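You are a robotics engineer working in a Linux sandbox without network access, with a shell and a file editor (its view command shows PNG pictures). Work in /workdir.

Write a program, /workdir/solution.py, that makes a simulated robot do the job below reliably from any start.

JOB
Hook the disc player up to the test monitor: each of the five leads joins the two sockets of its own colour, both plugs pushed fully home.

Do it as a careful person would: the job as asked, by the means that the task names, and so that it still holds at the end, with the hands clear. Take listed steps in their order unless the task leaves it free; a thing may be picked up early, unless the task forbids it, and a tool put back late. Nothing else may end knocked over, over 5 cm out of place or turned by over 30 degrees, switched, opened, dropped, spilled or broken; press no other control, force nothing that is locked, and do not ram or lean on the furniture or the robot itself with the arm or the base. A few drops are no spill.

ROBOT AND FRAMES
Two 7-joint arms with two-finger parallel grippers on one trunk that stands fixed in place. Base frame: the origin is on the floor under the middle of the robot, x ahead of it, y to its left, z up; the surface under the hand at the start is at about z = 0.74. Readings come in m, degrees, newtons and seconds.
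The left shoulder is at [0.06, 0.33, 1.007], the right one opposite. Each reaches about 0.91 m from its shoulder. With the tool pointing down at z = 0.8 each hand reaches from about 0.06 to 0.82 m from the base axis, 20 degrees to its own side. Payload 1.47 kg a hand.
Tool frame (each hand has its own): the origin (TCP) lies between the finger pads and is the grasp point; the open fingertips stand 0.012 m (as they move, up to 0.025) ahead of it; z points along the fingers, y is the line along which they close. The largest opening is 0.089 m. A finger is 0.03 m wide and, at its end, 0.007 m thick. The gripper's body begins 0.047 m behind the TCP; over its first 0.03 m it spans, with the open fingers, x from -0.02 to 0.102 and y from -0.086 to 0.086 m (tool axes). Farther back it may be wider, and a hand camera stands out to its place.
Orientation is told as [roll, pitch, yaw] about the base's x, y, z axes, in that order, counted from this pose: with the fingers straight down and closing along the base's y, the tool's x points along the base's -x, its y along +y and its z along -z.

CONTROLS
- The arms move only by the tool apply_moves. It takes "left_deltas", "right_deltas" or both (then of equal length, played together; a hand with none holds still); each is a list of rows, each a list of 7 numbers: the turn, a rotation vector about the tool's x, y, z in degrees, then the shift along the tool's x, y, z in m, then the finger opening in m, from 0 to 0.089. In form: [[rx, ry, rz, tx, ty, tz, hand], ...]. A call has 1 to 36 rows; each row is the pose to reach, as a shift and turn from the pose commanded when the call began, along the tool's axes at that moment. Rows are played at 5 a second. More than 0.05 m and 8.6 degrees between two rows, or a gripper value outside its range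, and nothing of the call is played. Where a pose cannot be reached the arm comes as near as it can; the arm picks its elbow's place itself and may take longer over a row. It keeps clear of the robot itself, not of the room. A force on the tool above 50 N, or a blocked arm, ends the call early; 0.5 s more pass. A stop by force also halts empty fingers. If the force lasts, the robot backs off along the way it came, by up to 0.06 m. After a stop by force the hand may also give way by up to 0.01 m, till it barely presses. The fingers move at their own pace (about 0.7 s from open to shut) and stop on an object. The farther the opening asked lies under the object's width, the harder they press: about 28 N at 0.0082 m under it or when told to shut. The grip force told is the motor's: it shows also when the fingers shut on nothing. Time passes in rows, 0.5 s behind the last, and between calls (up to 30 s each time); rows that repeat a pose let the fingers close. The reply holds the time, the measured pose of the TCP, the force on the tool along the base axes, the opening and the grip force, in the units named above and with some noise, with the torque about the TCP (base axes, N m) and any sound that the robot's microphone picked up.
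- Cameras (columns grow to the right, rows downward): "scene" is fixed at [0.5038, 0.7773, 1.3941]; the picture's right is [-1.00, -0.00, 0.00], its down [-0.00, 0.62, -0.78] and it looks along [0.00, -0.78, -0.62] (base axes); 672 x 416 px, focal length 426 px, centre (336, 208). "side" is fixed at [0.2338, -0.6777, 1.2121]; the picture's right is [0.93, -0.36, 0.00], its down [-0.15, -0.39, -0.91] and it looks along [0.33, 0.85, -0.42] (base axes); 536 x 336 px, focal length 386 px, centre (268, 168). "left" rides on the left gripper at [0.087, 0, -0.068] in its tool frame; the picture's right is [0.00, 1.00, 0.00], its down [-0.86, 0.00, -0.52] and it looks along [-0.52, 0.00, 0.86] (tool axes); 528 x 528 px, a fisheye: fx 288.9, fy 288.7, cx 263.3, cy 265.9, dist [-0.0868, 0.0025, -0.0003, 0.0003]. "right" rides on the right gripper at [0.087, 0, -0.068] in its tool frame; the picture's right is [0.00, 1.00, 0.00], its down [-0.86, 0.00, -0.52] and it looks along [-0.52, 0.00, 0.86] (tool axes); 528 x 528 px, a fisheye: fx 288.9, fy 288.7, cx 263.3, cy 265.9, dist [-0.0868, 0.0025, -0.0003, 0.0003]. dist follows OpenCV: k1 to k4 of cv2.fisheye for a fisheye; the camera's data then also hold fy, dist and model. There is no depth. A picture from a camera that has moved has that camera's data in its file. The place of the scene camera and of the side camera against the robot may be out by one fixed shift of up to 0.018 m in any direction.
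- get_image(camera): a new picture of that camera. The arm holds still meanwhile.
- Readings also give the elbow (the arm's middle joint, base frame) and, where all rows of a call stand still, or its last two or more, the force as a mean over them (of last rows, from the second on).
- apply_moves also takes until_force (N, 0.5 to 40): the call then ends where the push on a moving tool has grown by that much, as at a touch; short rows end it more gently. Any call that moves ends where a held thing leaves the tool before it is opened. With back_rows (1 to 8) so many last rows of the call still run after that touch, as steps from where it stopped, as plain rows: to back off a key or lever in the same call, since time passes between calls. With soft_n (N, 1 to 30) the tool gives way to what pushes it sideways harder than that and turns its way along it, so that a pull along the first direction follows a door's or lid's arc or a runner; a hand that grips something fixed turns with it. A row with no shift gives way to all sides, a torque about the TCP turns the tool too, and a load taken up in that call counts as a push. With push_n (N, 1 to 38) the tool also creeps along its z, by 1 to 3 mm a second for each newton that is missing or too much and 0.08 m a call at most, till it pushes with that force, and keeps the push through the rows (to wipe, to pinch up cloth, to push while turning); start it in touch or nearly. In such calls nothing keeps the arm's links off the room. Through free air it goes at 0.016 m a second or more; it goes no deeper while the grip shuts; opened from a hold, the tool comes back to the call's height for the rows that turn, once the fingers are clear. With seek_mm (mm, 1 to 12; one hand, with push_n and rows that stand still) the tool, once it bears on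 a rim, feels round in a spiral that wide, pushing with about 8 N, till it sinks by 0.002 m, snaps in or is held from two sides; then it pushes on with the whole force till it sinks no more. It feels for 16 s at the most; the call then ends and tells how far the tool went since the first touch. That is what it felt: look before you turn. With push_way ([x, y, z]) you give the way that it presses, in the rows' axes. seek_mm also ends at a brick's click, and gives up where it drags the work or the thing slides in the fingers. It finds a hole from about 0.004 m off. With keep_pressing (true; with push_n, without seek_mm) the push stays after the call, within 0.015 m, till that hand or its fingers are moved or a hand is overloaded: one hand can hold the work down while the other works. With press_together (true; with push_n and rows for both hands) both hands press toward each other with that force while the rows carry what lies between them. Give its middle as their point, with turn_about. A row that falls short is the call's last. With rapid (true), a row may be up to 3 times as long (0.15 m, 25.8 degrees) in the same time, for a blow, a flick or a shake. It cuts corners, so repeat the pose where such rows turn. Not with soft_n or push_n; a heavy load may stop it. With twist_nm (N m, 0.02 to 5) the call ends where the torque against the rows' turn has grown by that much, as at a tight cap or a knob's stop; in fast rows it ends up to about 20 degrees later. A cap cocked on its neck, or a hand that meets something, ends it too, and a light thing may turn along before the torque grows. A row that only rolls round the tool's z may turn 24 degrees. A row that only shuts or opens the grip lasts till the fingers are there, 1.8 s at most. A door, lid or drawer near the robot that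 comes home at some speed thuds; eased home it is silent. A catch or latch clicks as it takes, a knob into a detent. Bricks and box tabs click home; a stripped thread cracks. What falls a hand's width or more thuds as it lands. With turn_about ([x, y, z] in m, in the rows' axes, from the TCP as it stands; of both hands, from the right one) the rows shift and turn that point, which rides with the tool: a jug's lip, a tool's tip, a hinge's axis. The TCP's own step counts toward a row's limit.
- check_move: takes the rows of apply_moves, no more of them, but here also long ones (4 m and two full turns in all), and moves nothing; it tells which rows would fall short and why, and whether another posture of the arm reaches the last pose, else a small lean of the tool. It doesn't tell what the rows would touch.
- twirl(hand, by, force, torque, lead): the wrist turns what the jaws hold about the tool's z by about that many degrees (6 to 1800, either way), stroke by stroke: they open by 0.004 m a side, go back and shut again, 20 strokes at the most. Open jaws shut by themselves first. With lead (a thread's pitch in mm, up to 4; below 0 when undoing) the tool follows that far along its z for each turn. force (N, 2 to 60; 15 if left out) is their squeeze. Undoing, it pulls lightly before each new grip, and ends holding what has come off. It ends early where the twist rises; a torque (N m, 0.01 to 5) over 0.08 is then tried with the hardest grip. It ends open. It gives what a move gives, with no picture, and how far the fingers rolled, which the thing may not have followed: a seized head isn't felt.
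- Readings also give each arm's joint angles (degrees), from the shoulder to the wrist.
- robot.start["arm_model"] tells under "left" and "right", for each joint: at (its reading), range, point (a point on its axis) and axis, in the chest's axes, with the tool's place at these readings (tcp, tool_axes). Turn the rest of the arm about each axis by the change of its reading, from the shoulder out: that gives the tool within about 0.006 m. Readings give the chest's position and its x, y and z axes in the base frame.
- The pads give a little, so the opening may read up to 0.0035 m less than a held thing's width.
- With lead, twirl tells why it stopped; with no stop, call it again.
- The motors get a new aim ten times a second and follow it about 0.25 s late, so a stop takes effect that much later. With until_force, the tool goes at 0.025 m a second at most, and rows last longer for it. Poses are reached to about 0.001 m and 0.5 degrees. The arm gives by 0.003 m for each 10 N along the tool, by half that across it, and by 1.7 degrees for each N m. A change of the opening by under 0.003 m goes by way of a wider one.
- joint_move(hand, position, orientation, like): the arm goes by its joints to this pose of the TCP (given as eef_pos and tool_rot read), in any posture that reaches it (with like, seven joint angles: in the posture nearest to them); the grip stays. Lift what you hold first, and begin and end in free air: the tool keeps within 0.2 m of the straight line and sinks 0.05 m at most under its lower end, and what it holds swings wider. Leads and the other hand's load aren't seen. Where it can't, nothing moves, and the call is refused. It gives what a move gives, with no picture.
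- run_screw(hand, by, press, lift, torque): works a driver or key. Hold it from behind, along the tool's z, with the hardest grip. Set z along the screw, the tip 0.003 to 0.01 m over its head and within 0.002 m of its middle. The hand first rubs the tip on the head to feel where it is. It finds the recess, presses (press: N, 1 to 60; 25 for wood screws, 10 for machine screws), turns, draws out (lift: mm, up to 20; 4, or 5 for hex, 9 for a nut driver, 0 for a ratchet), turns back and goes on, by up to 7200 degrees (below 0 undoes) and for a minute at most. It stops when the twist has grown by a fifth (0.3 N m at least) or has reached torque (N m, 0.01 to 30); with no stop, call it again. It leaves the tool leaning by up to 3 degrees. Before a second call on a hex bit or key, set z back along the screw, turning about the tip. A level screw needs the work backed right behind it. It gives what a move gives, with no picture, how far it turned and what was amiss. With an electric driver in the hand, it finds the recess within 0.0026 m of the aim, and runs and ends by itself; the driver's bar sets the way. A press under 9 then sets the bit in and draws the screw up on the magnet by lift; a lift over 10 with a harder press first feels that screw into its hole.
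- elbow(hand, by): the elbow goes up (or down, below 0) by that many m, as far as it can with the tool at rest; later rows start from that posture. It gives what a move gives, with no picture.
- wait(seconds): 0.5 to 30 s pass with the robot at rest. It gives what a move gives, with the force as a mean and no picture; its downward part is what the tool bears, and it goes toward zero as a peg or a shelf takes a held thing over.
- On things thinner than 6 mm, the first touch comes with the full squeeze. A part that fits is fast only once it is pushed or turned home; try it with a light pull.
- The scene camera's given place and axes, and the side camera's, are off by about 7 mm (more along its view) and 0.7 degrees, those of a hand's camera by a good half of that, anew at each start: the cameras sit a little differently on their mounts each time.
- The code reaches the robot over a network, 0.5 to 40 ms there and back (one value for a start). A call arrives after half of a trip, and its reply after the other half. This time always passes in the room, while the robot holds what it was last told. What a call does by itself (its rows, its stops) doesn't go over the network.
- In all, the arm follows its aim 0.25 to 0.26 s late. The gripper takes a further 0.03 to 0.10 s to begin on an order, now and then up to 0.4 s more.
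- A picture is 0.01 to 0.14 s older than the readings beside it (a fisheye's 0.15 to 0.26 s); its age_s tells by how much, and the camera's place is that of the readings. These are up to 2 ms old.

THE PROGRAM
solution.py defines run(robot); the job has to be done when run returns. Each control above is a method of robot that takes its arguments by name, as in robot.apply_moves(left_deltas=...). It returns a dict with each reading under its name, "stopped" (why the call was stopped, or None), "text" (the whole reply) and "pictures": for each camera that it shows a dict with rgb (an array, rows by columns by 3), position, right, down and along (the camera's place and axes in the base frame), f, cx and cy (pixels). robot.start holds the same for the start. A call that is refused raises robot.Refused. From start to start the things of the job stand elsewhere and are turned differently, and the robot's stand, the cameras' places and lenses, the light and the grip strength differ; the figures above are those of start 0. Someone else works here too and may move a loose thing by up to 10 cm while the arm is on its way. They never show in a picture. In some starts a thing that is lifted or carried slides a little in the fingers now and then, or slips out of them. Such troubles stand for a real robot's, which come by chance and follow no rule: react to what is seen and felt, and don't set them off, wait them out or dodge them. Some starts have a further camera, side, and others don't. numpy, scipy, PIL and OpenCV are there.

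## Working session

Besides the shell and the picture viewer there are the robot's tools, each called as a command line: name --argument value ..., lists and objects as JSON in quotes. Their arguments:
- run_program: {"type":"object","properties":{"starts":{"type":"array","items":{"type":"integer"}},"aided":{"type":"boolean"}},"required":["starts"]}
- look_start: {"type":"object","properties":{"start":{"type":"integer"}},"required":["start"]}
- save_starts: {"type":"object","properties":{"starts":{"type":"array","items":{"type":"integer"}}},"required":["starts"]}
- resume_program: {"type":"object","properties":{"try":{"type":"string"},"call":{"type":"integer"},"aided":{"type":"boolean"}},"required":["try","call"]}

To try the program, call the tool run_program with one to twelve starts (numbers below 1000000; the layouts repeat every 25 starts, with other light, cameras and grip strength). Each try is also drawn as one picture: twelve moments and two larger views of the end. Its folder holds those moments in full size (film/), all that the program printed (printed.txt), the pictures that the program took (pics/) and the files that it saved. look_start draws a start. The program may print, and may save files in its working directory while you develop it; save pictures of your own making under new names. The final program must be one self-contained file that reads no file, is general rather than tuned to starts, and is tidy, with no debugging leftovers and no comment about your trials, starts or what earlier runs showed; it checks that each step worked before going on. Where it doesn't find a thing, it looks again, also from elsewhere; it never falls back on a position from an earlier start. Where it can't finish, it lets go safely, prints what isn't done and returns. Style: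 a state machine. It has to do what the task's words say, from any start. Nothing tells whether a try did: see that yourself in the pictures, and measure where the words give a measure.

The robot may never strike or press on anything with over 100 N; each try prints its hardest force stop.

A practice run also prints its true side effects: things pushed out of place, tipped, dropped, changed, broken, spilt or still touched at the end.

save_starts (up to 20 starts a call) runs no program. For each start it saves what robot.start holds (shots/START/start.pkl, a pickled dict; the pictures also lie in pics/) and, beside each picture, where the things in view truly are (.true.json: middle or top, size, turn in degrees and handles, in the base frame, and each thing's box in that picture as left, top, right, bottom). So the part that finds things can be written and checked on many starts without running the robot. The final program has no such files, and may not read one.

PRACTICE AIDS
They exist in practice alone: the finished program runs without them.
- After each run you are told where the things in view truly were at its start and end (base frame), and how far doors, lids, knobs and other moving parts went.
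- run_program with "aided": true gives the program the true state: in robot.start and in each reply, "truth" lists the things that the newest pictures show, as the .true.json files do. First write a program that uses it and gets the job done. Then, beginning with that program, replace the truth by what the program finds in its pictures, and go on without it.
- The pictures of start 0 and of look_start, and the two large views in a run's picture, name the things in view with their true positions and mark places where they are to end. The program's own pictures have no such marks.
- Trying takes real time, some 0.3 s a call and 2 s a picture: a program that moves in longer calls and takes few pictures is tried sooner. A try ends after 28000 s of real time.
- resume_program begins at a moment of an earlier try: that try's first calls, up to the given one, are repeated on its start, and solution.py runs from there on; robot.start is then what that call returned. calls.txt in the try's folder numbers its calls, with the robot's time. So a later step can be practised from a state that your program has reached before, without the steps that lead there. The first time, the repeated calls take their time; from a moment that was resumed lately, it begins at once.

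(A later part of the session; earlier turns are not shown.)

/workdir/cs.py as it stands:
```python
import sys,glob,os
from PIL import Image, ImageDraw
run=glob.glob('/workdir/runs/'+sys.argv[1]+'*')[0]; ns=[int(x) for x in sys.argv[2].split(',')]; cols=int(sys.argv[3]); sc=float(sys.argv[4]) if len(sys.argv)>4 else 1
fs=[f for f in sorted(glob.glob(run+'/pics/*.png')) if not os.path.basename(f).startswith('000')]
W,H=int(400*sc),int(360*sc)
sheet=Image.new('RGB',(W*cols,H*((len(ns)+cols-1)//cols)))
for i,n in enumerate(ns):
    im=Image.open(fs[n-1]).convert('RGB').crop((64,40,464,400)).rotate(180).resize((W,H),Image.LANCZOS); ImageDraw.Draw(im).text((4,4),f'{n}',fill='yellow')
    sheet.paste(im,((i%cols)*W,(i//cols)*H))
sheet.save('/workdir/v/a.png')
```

```bash
cd /workdir && cat src/e_job.py
```

```text
# ---------------------------------------------------------------- the job

class State(Enum):
    READY_ARMS = "ready_arms"
    FIND_UNITS = "find_units"
    CALIBRATE = "calibrate"
    PLAN = "plan"
    TAKE_PLUG = "take_plug"
    TAKE_CABLE = "take_cable"
    CARRY = "carry"
    INSERT = "insert"
    RELEASE = "release"
    LAY_DOWN = "lay_down"
    TIP_UNIT = "tip_unit"
    RESEAT = "reseat"
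    CHECK = "check"
    DONE = "done"


class Job:
    """Each state is a method that does its piece of work and gives the next state."""
    MOST_STATES = 400
    MOST_STEPS_A_LEAD = 24
    MOST_RESEATS = 3
    SURE_PLUG = 0.75  # the score of a plug that needs no second look
    ENTERED = 0.004  # a pin this deep has found its hole
    HOME_WITHIN = 0.003
    TRAVEL_HEIGHT = 0.10  # of the TCP over the bench
    LIGHT_GRIP = 0.0115
    RELEASE_OPENING = 0.023
    SNAG_FORCE = 5  # N: a lead that pulls this hard on the way to its socket is caught
    TUG_FORCE = 3  # N: the most on a way that leads from the units, where a taut cable would drag one along
    TAUT_FORCE = 2  # N: a cable that pulls this hard at an empty hand hangs on a finger
    SLACK = 0.04  # how far a hand goes back when a cable has come taut

    # Where a hand may swing round in free air: x, and y to its own side.
    READY_POSTS = ((0.44, 0.30), (0.42, 0.40), (0.48, 0.24))
    # Where the hands look for the units: their y, left and right.
    SEARCH_POSTS = ((0.26, -0.08), (0.38, 0.04), (0.12, -0.22), (0.48, -0.36))
    # Where a hand looks at its unit from, to calibrate: back, outward, up; yaw, lean, roll.
    CALIBRATION_POSTS = ((0.20, 0.0, 0.20, 0, 0, 0), (0.14, 0.01, 0.08, 10, 15, 20), (0.12, 0.0, 0.07, 0, 25, 0),
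                         (0.10, 0.02, 0.06, 40, 0, 0), (0.09, 0.0, 0.04, 0, 0, 0))
    # Where the hands look at the bench from: back and outward from the units' middle, height; yaw.
    LOOKOUTS = ((0.18, 0.25, 0.26, 0), (0.10, 0.36, 0.22, 25), (0.28, 0.17, 0.20, 0))

    def __init__(self, robot):
        self.robot, self.rig = robot, Rig(robot)
        self.units = {}
        self.rig.dev_units = self.units  #DEV
        self.bench = BENCH_GUESS
        self.chart = self.step = None
        self.held_middle = self.held_axis = None  # in the tool's frame
        self.attempts = []  # colour and place of each grip since a plug last went home
        self.phantoms = []  # colour and place of what proved to be no plug
        self.proud = {}  # for a hand and a colour, how far that plug was last seen to stand out
        self.steps_taken = Counter()
        self.reseats = Counter()
        self.rounds = Counter()

    def run(self):
        state = State.READY_ARMS
        for _ in range(self.MOST_STATES):
            if state is State.DONE:
                break
            self.rounds[state] += 1
            log("STATE", state.name)  #DEV
            try:
                state = getattr(self, state.value)()
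            except self.robot.Refused as refusal:
                print(f"A call was refused: {refusal}")
                self.let_go()
                state = State.PLAN if self.chart else State.FIND_UNITS
        self.let_go()
        self.report()

    # ------------------------------------------------------------ helpers

    @property
    def middle(self):
        return np.mean([unit.centre for unit in self.units.values()], axis=0)

    @property
    def open_leads(self):
        return [colour for colour in COLOURS if any(colour not in unit.plugged for unit in self.units.values())]

    def lookout(self, hand, index=0):
        back, outward, height, yaw = self.LOOKOUTS[index]
        at = np.r_[self.middle[:2] + [-back, SIDE[hand] * outward], self.bench + height]
        return Pose(at, SIDE[hand] * yaw)

    def way(self, hand, goal):
        """Waypoints to a pose: up, out from beside the units, across, and in again."""
        now = self.rig.pose(hand)
        height = self.bench + self.TRAVEL_HEIGHT
        front = min((unit.centre[0] for unit in self.units.values()), default=0.7) - 0.03
        ends = [pose.at_height(max(pose.at[2], height)) for pose in (now, goal)]
        gates = [pose.shifted([min(front - pose.at[0], 0), 0, 0]) for pose in ends]
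        points = [now]
        for pose in (ends[0], *gates, ends[1], goal):
            if norm(pose.at - points[-1].at) > 0.004 or norm(pose.angles - points[-1].angles) > 1 or pose is goal:
                points.append(pose)
        return points[1:]

    def travel(self, goals, hold=2):
        """Take empty hands to these poses, and a hand that would be in the way aside."""
        for hand in goals:
            if OTHER[hand] not in goals:
                self.make_room(hand, goals[hand].at[1])
        for _ in range(2):
            if self.rig.move_both({hand: self.way(hand, goal) for hand, goal in goals.items()}, hold=hold):
                break

    def make_room(self, hand, y):
        other = OTHER[hand]
        pose = self.rig.pose(other)
        lacking = 0.3 - SIDE[hand] * (y - pose.at[1])
        if lacking > 0.02 and self.rig.asked[other] > 0:
            self.rig.move(other, *self.way(other, pose.shifted([0, SIDE[other] * lacking, 0])))

    def rise(self, hand, by=0.065, hold=0):
        """Draw the fingers straight back, and give way to a cable that is stretched round them until it drops."""
        self.rig.shift(hand, -by * self.rig.pose(hand).axes[:, 2], step=0.02, hold=hold)
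        for _ in range(2):
            pull = self.rig.force(hand) * [1, 1, 0]
            if norm(pull) > self.TAUT_FORCE:
                log("NOTE taut", pull)  #DEV
                self.rig.shift(hand, self.SLACK * pull / norm(pull), step=0.01, hold=2, until_force=self.SNAG_FORCE)

    def let_go(self):
        """Put down what the hands hold and take them up, clear of everything."""
        with suppress(self.robot.Refused):
            for hand in HANDS:
                if self.rig.asked[hand] == 0:
                    pose = self.rig.pose(hand)
                    self.rig.move(hand, pose.at_height(self.bench + FINGER_TIP), step=0.005, until_force=5)
                    self.rig.grip(hand, self.RELEASE_OPENING)
                    self.rise(hand)
            if self.units:
                self.travel({hand: self.lookout(hand) for hand in HANDS})

    def report(self):
        if len(self.units) < 2:
            print("Not done: the player and the monitor were not found.")
            return
        faults = [(colour, "monitor" if unit.has_screen else "player")
                  for colour in COLOURS for hand, unit in self.units.items()
                  if colour not in unit.plugged or self.proud[hand, colour] > self.HOME_WITHIN]
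        for colour, name in faults:
            print(f"Not done: the {colour} lead is not home in the {name}.")
        if not faults:
            print("All five leads are home at both ends.")

    def locate(self, view, unit, ignore=None):
        """Find the unit in this picture, also if it has been moved."""
        if track_unit(view, unit, ignore=ignore):
            return True
        found = search_unit(view, unit.centre, (0.11, 0.11), unit.colours)
        if found:
            found.plugged = unit.plugged
            if track_unit(view, found, ignore=ignore):
                log("unit moved", unit.centre, found.centre)  #DEV
                unit.centre, unit.yaw = found.centre, found.yaw
                return True
        log("unit not located")  #DEV
        return False

    def chart_around(self, view, at, reach=0.13):
        return BenchMap([view], self.units.values(), self.bench, at - reach, at + reach)

    def believable(self, plug):
        """A doubtful plug counts only where a hand can go and look at it, and until that has shown none.

        Where a lead rises to its own socket, its cable looks as thick as a plug.
        """
        units = self.units.values()
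        seats = [unit.seat(plug.colour) for unit in units if plug.colour in unit.plugged]
        return ((plug.score > self.SURE_PLUG or all(unit.distance(plug.at) > 0.05 for unit in units))
                and all(norm(seat - plug.at) > 0.1 for seat in seats)
                and not any(colour == plug.colour and norm(at - plug.at) < 0.02 for colour, at in self.phantoms))

    def holds_plug(self, hand):
        return 0.0112 < self.rig.opening(hand) < 0.0146

    def holds_cable(self, hand):
        return 0.001 < self.rig.opening(hand) < 0.0095

    def give_up_grip(self):
        """Open the fingers where they are and draw them back."""
        hand = self.step.hand
        if self.rig.asked[hand] == 0:
            self.rig.grip(hand, 0.02)
        self.rise(hand)
        return State.PLAN

    def descend(self, hand, pose):
        """Bring the open fingers down to a pose, or onto a cable just over it.  False if more is in the way."""
        rig, place = self.rig, pose.to_base(FINGERTIPS)
        above = np.r_[place[:2], max(place[2], self.bench + SHALLOW) + 0.001]
        if not (rig.move(hand, pose.shifted(0.04 * UP), step=0.02) and rig.is_at(hand, pose.shifted(0.04 * UP))
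                and rig.aim(hand, FINGERTIPS, place + 0.02 * UP, step=0.005, until_force=6)
                and rig.aim(hand, FINGERTIPS, above, step=0.004, until_force=6)):
            return False
        rig.aim(hand, FINGERTIPS, place, step=0.003, hold=2)
        if rig.force(hand)[2] > 3:
            rig.shift(hand, 0.0003 * rig.force(hand)[2] * UP)
        return True

    def pinches_near(self, view, reach):
        """Ways to pinch the cable within reach of the planned spot, the best first: hold, place and yaw."""
        step = self.step
        chart = self.chart_around(view, step.at, 0.06)
        for hold in PINCH_OPENINGS:
            for at, yaw in pinch_spots(chart, step.colour, step.at, hold):
                yaw = step.yaw + wrap(2 * (yaw - step.yaw)) / 2
                if norm(at - step.at) < reach and can_pinch(step.hand, at, yaw, self.bench, self.units.values(), hold):
                    yield hold, at, yaw

    def seat_in_fingers(self, hand):
        """Press the loosely held plug onto the bench, so that it lies level and deep in the fingers."""
        rig = self.rig
        rig.grip(hand, self.LIGHT_GRIP)
        rig.shift(hand, -0.0075 * UP, step=0.0025, hold=3)
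        log("NOTE level %.1f F%.0f" % ((rig.pose(hand).to_base(FINGERTIPS)[2] - self.bench) * 1000, rig.force(hand)[2]))  #DEV
        rig.shift(hand, 0.0003 * max(rig.force(hand)[2] - 3, 0) * UP)

    def note_grip(self, pose, middle):
        """Remember how a plug lies in the fingers."""
        self.held_middle = pose.to_tool(middle) * [1, 0, 1]
        self.held_axis = heading(pose.yaw) @ pose.axes

    @property
    def pin(self):
        return self.held_middle + PIN_TIP * self.held_axis

    def before_socket(self, gap):
        return self.step.unit.socket(self.step.colour) - gap * self.step.unit.inward

    def facing(self, gap, up=0.0):
        """The pose with the held plug's pin this far before its socket."""
        step = self.step
        pose = Pose(np.zeros(3), tool_yaw(step.hand, step.unit.yaw), step.lean, step.roll)
        return pose.placed(self.pin, self.before_socket(gap) + up * UP)

    def pin_depth(self):
        return (self.rig.pose(self.step.hand).to_base(self.pin) - self.before_socket(0)) @ self.step.unit.inward

    def held_outline(self, view):
        middle, axis = view.tool.to_base(self.held_middle), view.tool.axes @ self.held_axis
        return view.outline(plug_rings(middle, axis, ((-0.03, 0.009), (0.03, 0.009))))

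    def shows_held_plug(self, view):
        """Whether the back of the plug shows between the fingers, in its colour."""
        line = view.tool.to_base(self.held_middle + np.outer(np.linspace(-0.03, -0.015, 8), self.held_axis))
        return view.sample(cv2.dilate(view.paint[self.step.colour], np.ones((7, 7))), line).mean() > 0.5

    def enter_hole(self):
        """Push the pin in twice, too gently to slide the unit, and last feel round for the hole.

        False if it stays out.
        """
        rig, hand, unit = self.rig, self.step.hand, self.step.unit
        for force, feel in ((6, False), (10 if unit.has_screen else 6, False), (5, True)):
            if feel:
                pose = rig.pose(hand)
                rig.play({hand: [pose] * 3}, push_n=7, push_way=(unit.inward @ pose.axes).tolist(), seek_mm=5)
                log("NOTE sought", (rig.pose(hand).to_base(self.pin) - self.before_socket(0)) @ self.step.unit.frame.T * 1000)  #DEV
            if self.pin_depth() < self.ENTERED:
                self.ease_off()
                rig.shift(hand, (PIN_LENGTH - 0.001 - self.pin_depth()) * unit.inward, step=0.001, until_force=force)
            log("pushed", (rig.pose(hand).to_base(self.pin) - self.before_socket(0)) @ self.step.unit.frame.T * 1000)  #DEV
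            if self.pin_depth() >= self.ENTERED or not self.holds_plug(hand):
                return self.holds_plug(hand)
        return False

    def push(self, length, bearing):
        """Push the plug on, bearing down on it with at least so many newtons, which keeps the unit from sliding."""
        hand = self.step.hand
        lacking = np.clip(bearing - self.rig.force(hand)[2], 0, 8)
        self.rig.shift(hand, length * self.step.unit.inward - 0.0003 * lacking * UP, step=0.001)

    def push_home(self, travel, bearing):
        """Push on to the snap and a little more.  False if none comes within this travel, or with a firm push."""
        rig, hand, inward = self.rig, self.step.hand, self.step.unit.inward
        start = rig.pose(hand).at
        for least in (bearing, 7, 7, 9, 9, 9):
            if rig.snapped or (rig.pose(hand).at - start) @ inward > travel or rig.force(hand) @ inward < -22:
                break
            self.push(0.004, least)
        if rig.snapped:
            self.push(0.0025, 0)
        log("home", (rig.pose(hand).at - start) @ inward, rig.force(hand))  #DEV
        return rig.snapped

    def holds_fast(self):
        """Whether the plug withstands a light pull."""
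        rig, hand, inward = self.rig, self.step.hand, self.step.unit.inward
        start = rig.pose(hand).at
        for _ in range(8):
            rig.shift(hand, -0.002 * inward, step=0.001)
            log("NOTE no snap", rig.force(hand))  #DEV
            if rig.snapped or rig.force(hand) @ inward > 3:
                return True
            if (start - rig.pose(hand).at) @ inward > 0.002:
                break
        return False

    def ease_off(self):
        """Take the push off the plug."""
        hand, inward = self.step.hand, self.step.unit.inward
        force = self.rig.force(hand) @ inward
        if force < -2:
            self.rig.shift(hand, 0.00025 * force * inward)

    def back_out(self, then):
        """Take the plug away from the panel."""
        step = self.step
        self.rig.move(step.hand, self.rig.pose(step.hand).shifted(-0.02 * step.unit.inward), self.facing(0.03, 0.05),
< truncated lines 318-362 >
...unit.plugged.add(colour)
                self.proud[hand, colour] = proud
        return doubts

    def reseat_or(self, state):
        """Go and push a plug again that stands out, if there is one."""
        for (hand, colour), proud in self.proud.items():
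            if proud > self.HOME_WITHIN and self.reseats[hand, colour] < self.MOST_RESEATS:
                unit = self.units[hand]
                self.step = Step(colour, hand, unit.seat(colour), unit.yaw, unit)
                return State.RESEAT
        return state

    # ------------------------------------------------------------ states

    def ready_arms(self):
        """Bring each arm, high over the bench, into a posture in which it can turn the hand right round."""
        for hand in HANDS:
            for x, y in self.READY_POSTS:
                if self.rig.take_posture(hand, [x, SIDE[hand] * y, self.bench + 0.34]):
                    break
        return State.FIND_UNITS

    def find_units(self):
        """Look along the bench until two rows of sockets are found."""
        if self.rounds[State.FIND_UNITS] > 4:
            return State.DONE
        self.units.clear()
        found = []
        for ys in self.SEARCH_POSTS:
            self.travel({hand: Pose(np.array([0.55, y, self.bench + 0.22]), 0, 22) for hand, y in zip(HANDS, ys)})
            for hand, y in zip(HANDS, ys):
                view = self.rig.look(hand)
                for aside in (0.0, 0.13, -0.13):
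                    unit = search_unit(view, np.array([0.71, y + aside, self.bench + SOCKET_HEIGHT]), (0.12, 0.08))
                    if unit and all(norm(unit.centre - other.centre) > 0.2 for other in found):
                        found.append(unit)
                    if len(found) == 2:
                        self.units.update(zip(HANDS, sorted(found, key=lambda unit: -unit.centre[1])))
                        return State.CALIBRATE
        return State.FIND_UNITS

    def calibrate(self):
        """Fit each hand camera's mount on its unit's sockets, and tell the monitor by its dark top."""
        views = {hand: [] for hand in HANDS}
        for back, outward, up, yaw, lean, roll in self.CALIBRATION_POSTS:
            self.rig.move_both({hand: [Pose(unit.centre + [-back, SIDE[hand] * outward, up], SIDE[hand] * yaw, lean,
                                            SIDE[hand] * roll)] for hand, unit in self.units.items()}, hold=2)
            for hand in HANDS:
                views[hand].append(self.rig.look(hand))
        if not all(fit_mount(views[hand], unit) is not None and read_row(views[hand], unit)
                   for hand, unit in self.units.items()):
            return State.FIND_UNITS
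        height = self.middle[2]
        mounts = {hand: fit_mount(views[hand], unit, height) for hand, unit in self.units.items()}
        if any(mount is None for mount in mounts.values()):
            return State.FIND_UNITS
        self.rig.mount, self.bench = mounts, height - SOCKET_HEIGHT

        def brightness(hand):
            unit, view = self.units[hand], views[hand][0]
            top = laid_out(patch(range(45, 80, 10), range(-40, 41, 10)), unit.centre + CASE[2][1] * UP, unit.yaw)
            return np.median(view.sample(view.tones[2], top))

        self.units[min(HANDS, key=brightness)].has_screen = True
        log("units", [(u.centre.round(4), round(u.yaw, 1), u.has_screen) for u in self.units.values()])  #DEV
        return State.PLAN

    def plan(self):
        """Map the bench, from more places if a plug is missing, and choose the next step."""
        colours = [colour for colour in self.open_leads if self.steps_taken[colour] < self.MOST_STEPS_A_LEAD]
        if not colours:
            return State.CHECK
        views = []
        self.rig.asked = dict.fromkeys(HANDS, WIDE_OPEN)
        for index in range(len(self.LOOKOUTS)):
            self.travel({hand: self.lookout(hand, index) for hand in HANDS})
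            for hand in HANDS:
                if index == 0:
                    self.rig.ease_arm(hand)
                views.append(self.rig.look(hand))
                if index == 0 and len(self.units[hand].plugged) < 2:  # more plugs hide the sockets from here
                    self.locate(views[-1], self.units[hand])
            self.chart = BenchMap(views, self.units.values(), self.bench,
                                  self.middle - [0.45, 0.56, 0], self.middle + [0.14, 0.56, 0])
            plugs, missing = {}, 0
            for colour in colours:
                count = sum(colour not in unit.plugged for unit in self.units.values())
                plugs[colour] = list(filter(self.believable, self.chart.find_plugs(colour)))[:count]
                missing += count - sum(plug.score > self.SURE_PLUG for plug in plugs[colour])
            log("plugs", [(c[0], p.at[:2].round(3).tolist(), p.yaw, round(p.score, 2)) for c in plugs for p in plugs[c]], "missing", missing)  #DEV
            if not missing:
                break
        self.step = Planner(self.chart, self.units, plugs, self.attempts).next_step()
        if self.step is None:
            return State.CHECK
        log("STEP", self.step.colour, self.step.hand, self.step.at, self.step.yaw, self.step.lean, self.step.roll, "" if self.step.hold is Hold.BODY else "cable" + self.step.hold.name, self.step.to and ("Plug array", self.step.to.at[:2].round(3).tolist(), round(self.step.to.yaw), "score"))  #DEV
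        self.attempts.append((self.step.colour, self.step.at))
        self.steps_taken[self.step.colour] += 1
        return State.TAKE_CABLE if self.step.hold in PINCH_OPENINGS else State.TAKE_PLUG

    def take_plug(self):
        """Look at the plug from close by, come down round it and grip it."""
        step, rig, hand = self.step, self.rig, self.step.hand
        self.make_room(hand, step.unit.seat(step.colour)[1] if step.unit else step.to.at[1])
        rig.asked[hand] = 0.025
        for _ in range(3):
            self.travel({hand: grip_pose(hand, step.at, step.yaw, self.bench, step.lean).shifted(0.065 * UP)})
            view = rig.look(hand)
            chart = self.chart_around(view, step.at)
            plugs = chart.find_plugs(step.colour)
            if not plugs:
                log("NOTE phantom")  #DEV
                self.phantoms.append((step.colour, step.at))
                return State.PLAN
            plug = refine_plug(view, min(plugs, key=lambda plug: norm(plug.at - step.at)))
            log("refined", plug.at, plug.yaw, plug.score, "by", plug.at - step.at)  #DEV
            in_place = norm(plug.at - step.at) < 0.015 and abs(wrap(plug.yaw - step.yaw)) < 15
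            step.at, step.yaw = plug.at, plug.yaw
            grip = choose_grip(chart, plug, hand, self.units.values(), step.lean, step.hold, (0.002, -0.001))
            if in_place or grip is None:
                break
        if grip is None:
            self.attempts.append((step.colour, step.at))
            return self.give_up_grip()
        rig.asked[hand], pose = grip
        log("room", (grip[0], float(round(pose.to_base(FINGERTIPS)[2] - self.bench, 4)), float(pose.roll)))  #DEV
        if not self.descend(hand, pose):
            return self.give_up_grip()
        if step.hold is not Hold.PIN:
            self.seat_in_fingers(hand)
        rig.grip(hand, 0.0)
        if not (self.holds_cable(hand) if step.hold is Hold.PIN else self.holds_plug(hand)):
            return self.give_up_grip()
        step.taken_at = rig.pose(hand)
        self.note_grip(step.taken_at, plug.at)
        return State.CARRY if step.unit else State.LAY_DOWN

    def take_cable(self):
        """Look at the planned spot of the cable from straight along it, and pinch it."""
        step, rig, hand = self.step, self.rig, self.step.hand
        self.make_room(hand, step.to.at[1])
        rig.asked[hand] = PINCH_OPENINGS[Hold.CABLE]
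        for reach in (0.025, 0.012):
            over = grip_pose(hand, step.at, step.yaw, self.bench).shifted(0.065 * UP)
            self.travel({hand: over})
            pinch = next(self.pinches_near(rig.look(hand), reach), None)
            if pinch is None:
                return self.give_up_grip()
            step.hold, step.at, step.yaw = pinch
            rig.asked[hand] = PINCH_OPENINGS[step.hold]
            log("NOTE spot %s %.1f" % (step.hold.name, over.to_tool(step.at)[1] * 1000))  #DEV
            if abs(over.to_tool(step.at)[1]) < rig.asked[hand] / 2:  # farther aside, a raised cable shows out of place
                break
        if not self.descend(hand, grip_pose(hand, step.at, step.yaw, self.bench, height=0.0)):
            return self.give_up_grip()
        rig.grip(hand, 0.0)
        return State.LAY_DOWN if self.holds_cable(hand) else self.give_up_grip()

    def lay_down(self):
        """Put the held plug or cable on the planned place, or back where it was taken, or short of a taut cable."""
        step, rig, hand = self.step, self.rig, self.step.hand
        start, goal = rig.pose(hand), step.to or step.taken_at
        arrived = self.bring(goal)
        holds = self.holds_plug(hand) or self.holds_cable(hand)
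        if not arrived:
            if holds and step.under_unit:
                return State.TIP_UNIT
            back = (start.at - rig.pose(hand).at) * [1, 1, 0]
            log("NOTE back", back, rig.force(hand))  #DEV
            rig.shift(hand, back * self.SLACK / max(norm(back), self.SLACK), step=0.01)
        if holds:
            rig.move(hand, rig.pose(hand).at_height(goal.at[2]), step=0.005, until_force=4)
        return self.give_up_grip()

    def tip_unit(self):
        """Tip a unit's front up by a plug that is in it, while the other hand draws the caught lead out."""
        step, rig, hand = self.step, self.rig, OTHER[self.step.hand]
        unit = self.units[hand]
        slack = (step.at - step.to.at) * [1, 1, 0]
        slack *= 0.015 / norm(slack)
        rig.shift(step.hand, slack)
        if self.grip_seated(hand, min(unit.plugged, key=lambda colour: norm(unit.socket(colour) - unit.centre))):
            seat = rig.pose(hand)
            for lift, inward in ((0.034, 0.009), (0.046, 0.014)):  # round the rear feet
                rig.move(hand, seat.shifted(lift * UP + inward * unit.inward), step=0.002, hold=2)
                log("NOTE lifted", rig.force(hand))  #DEV
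                rig.look(hand); rig.look(step.hand)  #DEV
                if self.bring(step.to):
                    break
                rig.shift(step.hand, slack)
            rig.move(hand, seat.shifted(0.012 * UP + 0.003 * unit.inward), step=0.002)
            rig.move(hand, seat, step=0.001)
        rig.grip(hand, self.RELEASE_OPENING)
        self.rise(hand)
        step.to, step.under_unit = rig.pose(step.hand).at_height(step.to.at[2]), False
        return State.LAY_DOWN

    def carry(self):
        """Bring the plug over its socket, and look where the unit stands now."""
        step, rig, hand = self.step, self.rig, self.step.hand
        now = rig.pose(hand)
        lifted = now.shifted(0.05 * UP - 0.012 * heading(now.yaw))
        way = [] if step.tries else [now.shifted(0.015 * UP), lifted, self.facing(0.07, 0.06)]
        for gap, up in ((0.015, 0.07), (0.0, 0.10), (0.022, 0.055), (0.015, 0.07)):
            arrived = rig.move(hand, *way, self.facing(gap, up), step=0.025, hold=2, until_force=self.SNAG_FORCE)
            if not self.holds_plug(hand):
                return self.give_up_grip()
            view, before, way = rig.look(hand), step.unit.centre, []
            if not arrived or not self.shows_held_plug(view):
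                break
            if self.locate(view, step.unit, self.held_outline(view)) and norm(step.unit.centre - before) < 0.01:
                log("unit", step.unit.centre, step.unit.yaw, "by", step.unit.centre - before)  #DEV
                return State.INSERT
        return State.LAY_DOWN

    def insert(self):
        """Line the pin up with the hole, feel it go in, and push until the plug snaps home.

        A plug that misses lies askew in the fingers, so it is laid on a free place to be taken anew.
        """
        step, rig, hand = self.step, self.rig, self.step.hand
        rig.snapped = False
        rig.move(hand, self.facing(0.018, 0.025), step=0.02)
        if not (rig.move(hand, self.facing(0.014), step=0.005, until_force=8) and rig.is_at(hand, self.facing(0.014))):
            return self.back_out(State.LAY_DOWN if step.tries else State.CARRY)
        for gap in (0.0105, 0.007):
            rig.aim(hand, self.pin, self.before_socket(gap), step=0.004)
        log("aimed", (rig.pose(hand).to_base(self.pin) - self.before_socket(0)) @ self.step.unit.frame.T * 1000)  #DEV
        if self.enter_hole() and (self.push_home(PIN_LENGTH + 0.004 - self.pin_depth(), 0) or self.holds_fast()):
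            return State.RELEASE
        rest = resting_place(self.chart, End(step.colour, hand, step.at), self.units.values())
        step.to = rest and plug_pose(hand, rest, self.bench, step.lean)
        return self.back_out(State.LAY_DOWN)

    def release(self):
        """Let go, and see whether the plug sits home.  One that wasn't heard to snap gets another push."""
        step, rig, hand = self.step, self.rig, self.step.hand
        self.ease_off()
        rig.grip(hand, self.RELEASE_OPENING)
        self.rise(hand, hold=2)
        step.unit.plugged.add(step.colour)
        self.attempts.clear()
        self.proud[hand, step.colour] = 0.0
        self.inspect(rig.look(hand), hand, [step.colour])
        if step.colour in step.unit.plugged and not (rig.snapped or self.reseats[hand, step.colour]):
            return State.RESEAT
        return self.reseat_or(State.PLAN)

    def reseat(self):
        """Grip a plug that stands out of its socket, and push it home."""
        hand, colour = self.step.hand, self.step.colour
        self.reseats[hand, colour] += 1
        self.rig.snapped = False
        if self.grip_seated(hand, colour):
            self.push_home(max(self.proud[hand, colour], 0) + 0.005, 5)
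        return State.RELEASE

    def check(self):
        """Look at every plug in its socket, from a second place where the first leaves a doubt."""
        before = self.open_leads
        doubts = dict.fromkeys(HANDS, COLOURS)
        self.rig.asked = dict.fromkeys(HANDS, WIDE_OPEN)
        for back, up in ((0.03, 0.085), (0.06, 0.11)):
            self.travel({hand: Pose(unit.centre - back * unit.inward + up * UP) for hand, unit in self.units.items()})
            doubts = {hand: colours and self.inspect(self.rig.look(hand), hand, colours)
                      for hand, colours in doubts.items()}
            if not any(doubts.values()):
                break
        self.attempts.clear()
        self.phantoms.clear()
        again = self.open_leads != before or (self.open_leads and self.rounds[State.CHECK] < 4)
        return self.reseat_or(State.PLAN if again else State.DONE)


def run(robot):
    Job(robot).run()
```

```bash
cd /workdir && python3 cs.py 034_start3068 15,23,26,27,28,31,34,37,40,43,46,47,50,55,60 5 0.9; cp v/a.png v/c.png; python3 cs.py 034_start3009 20,48,56,64,65,66,69,72,75,78,81,82,85,86,87 5 0.9
```

```text
(no output)
```

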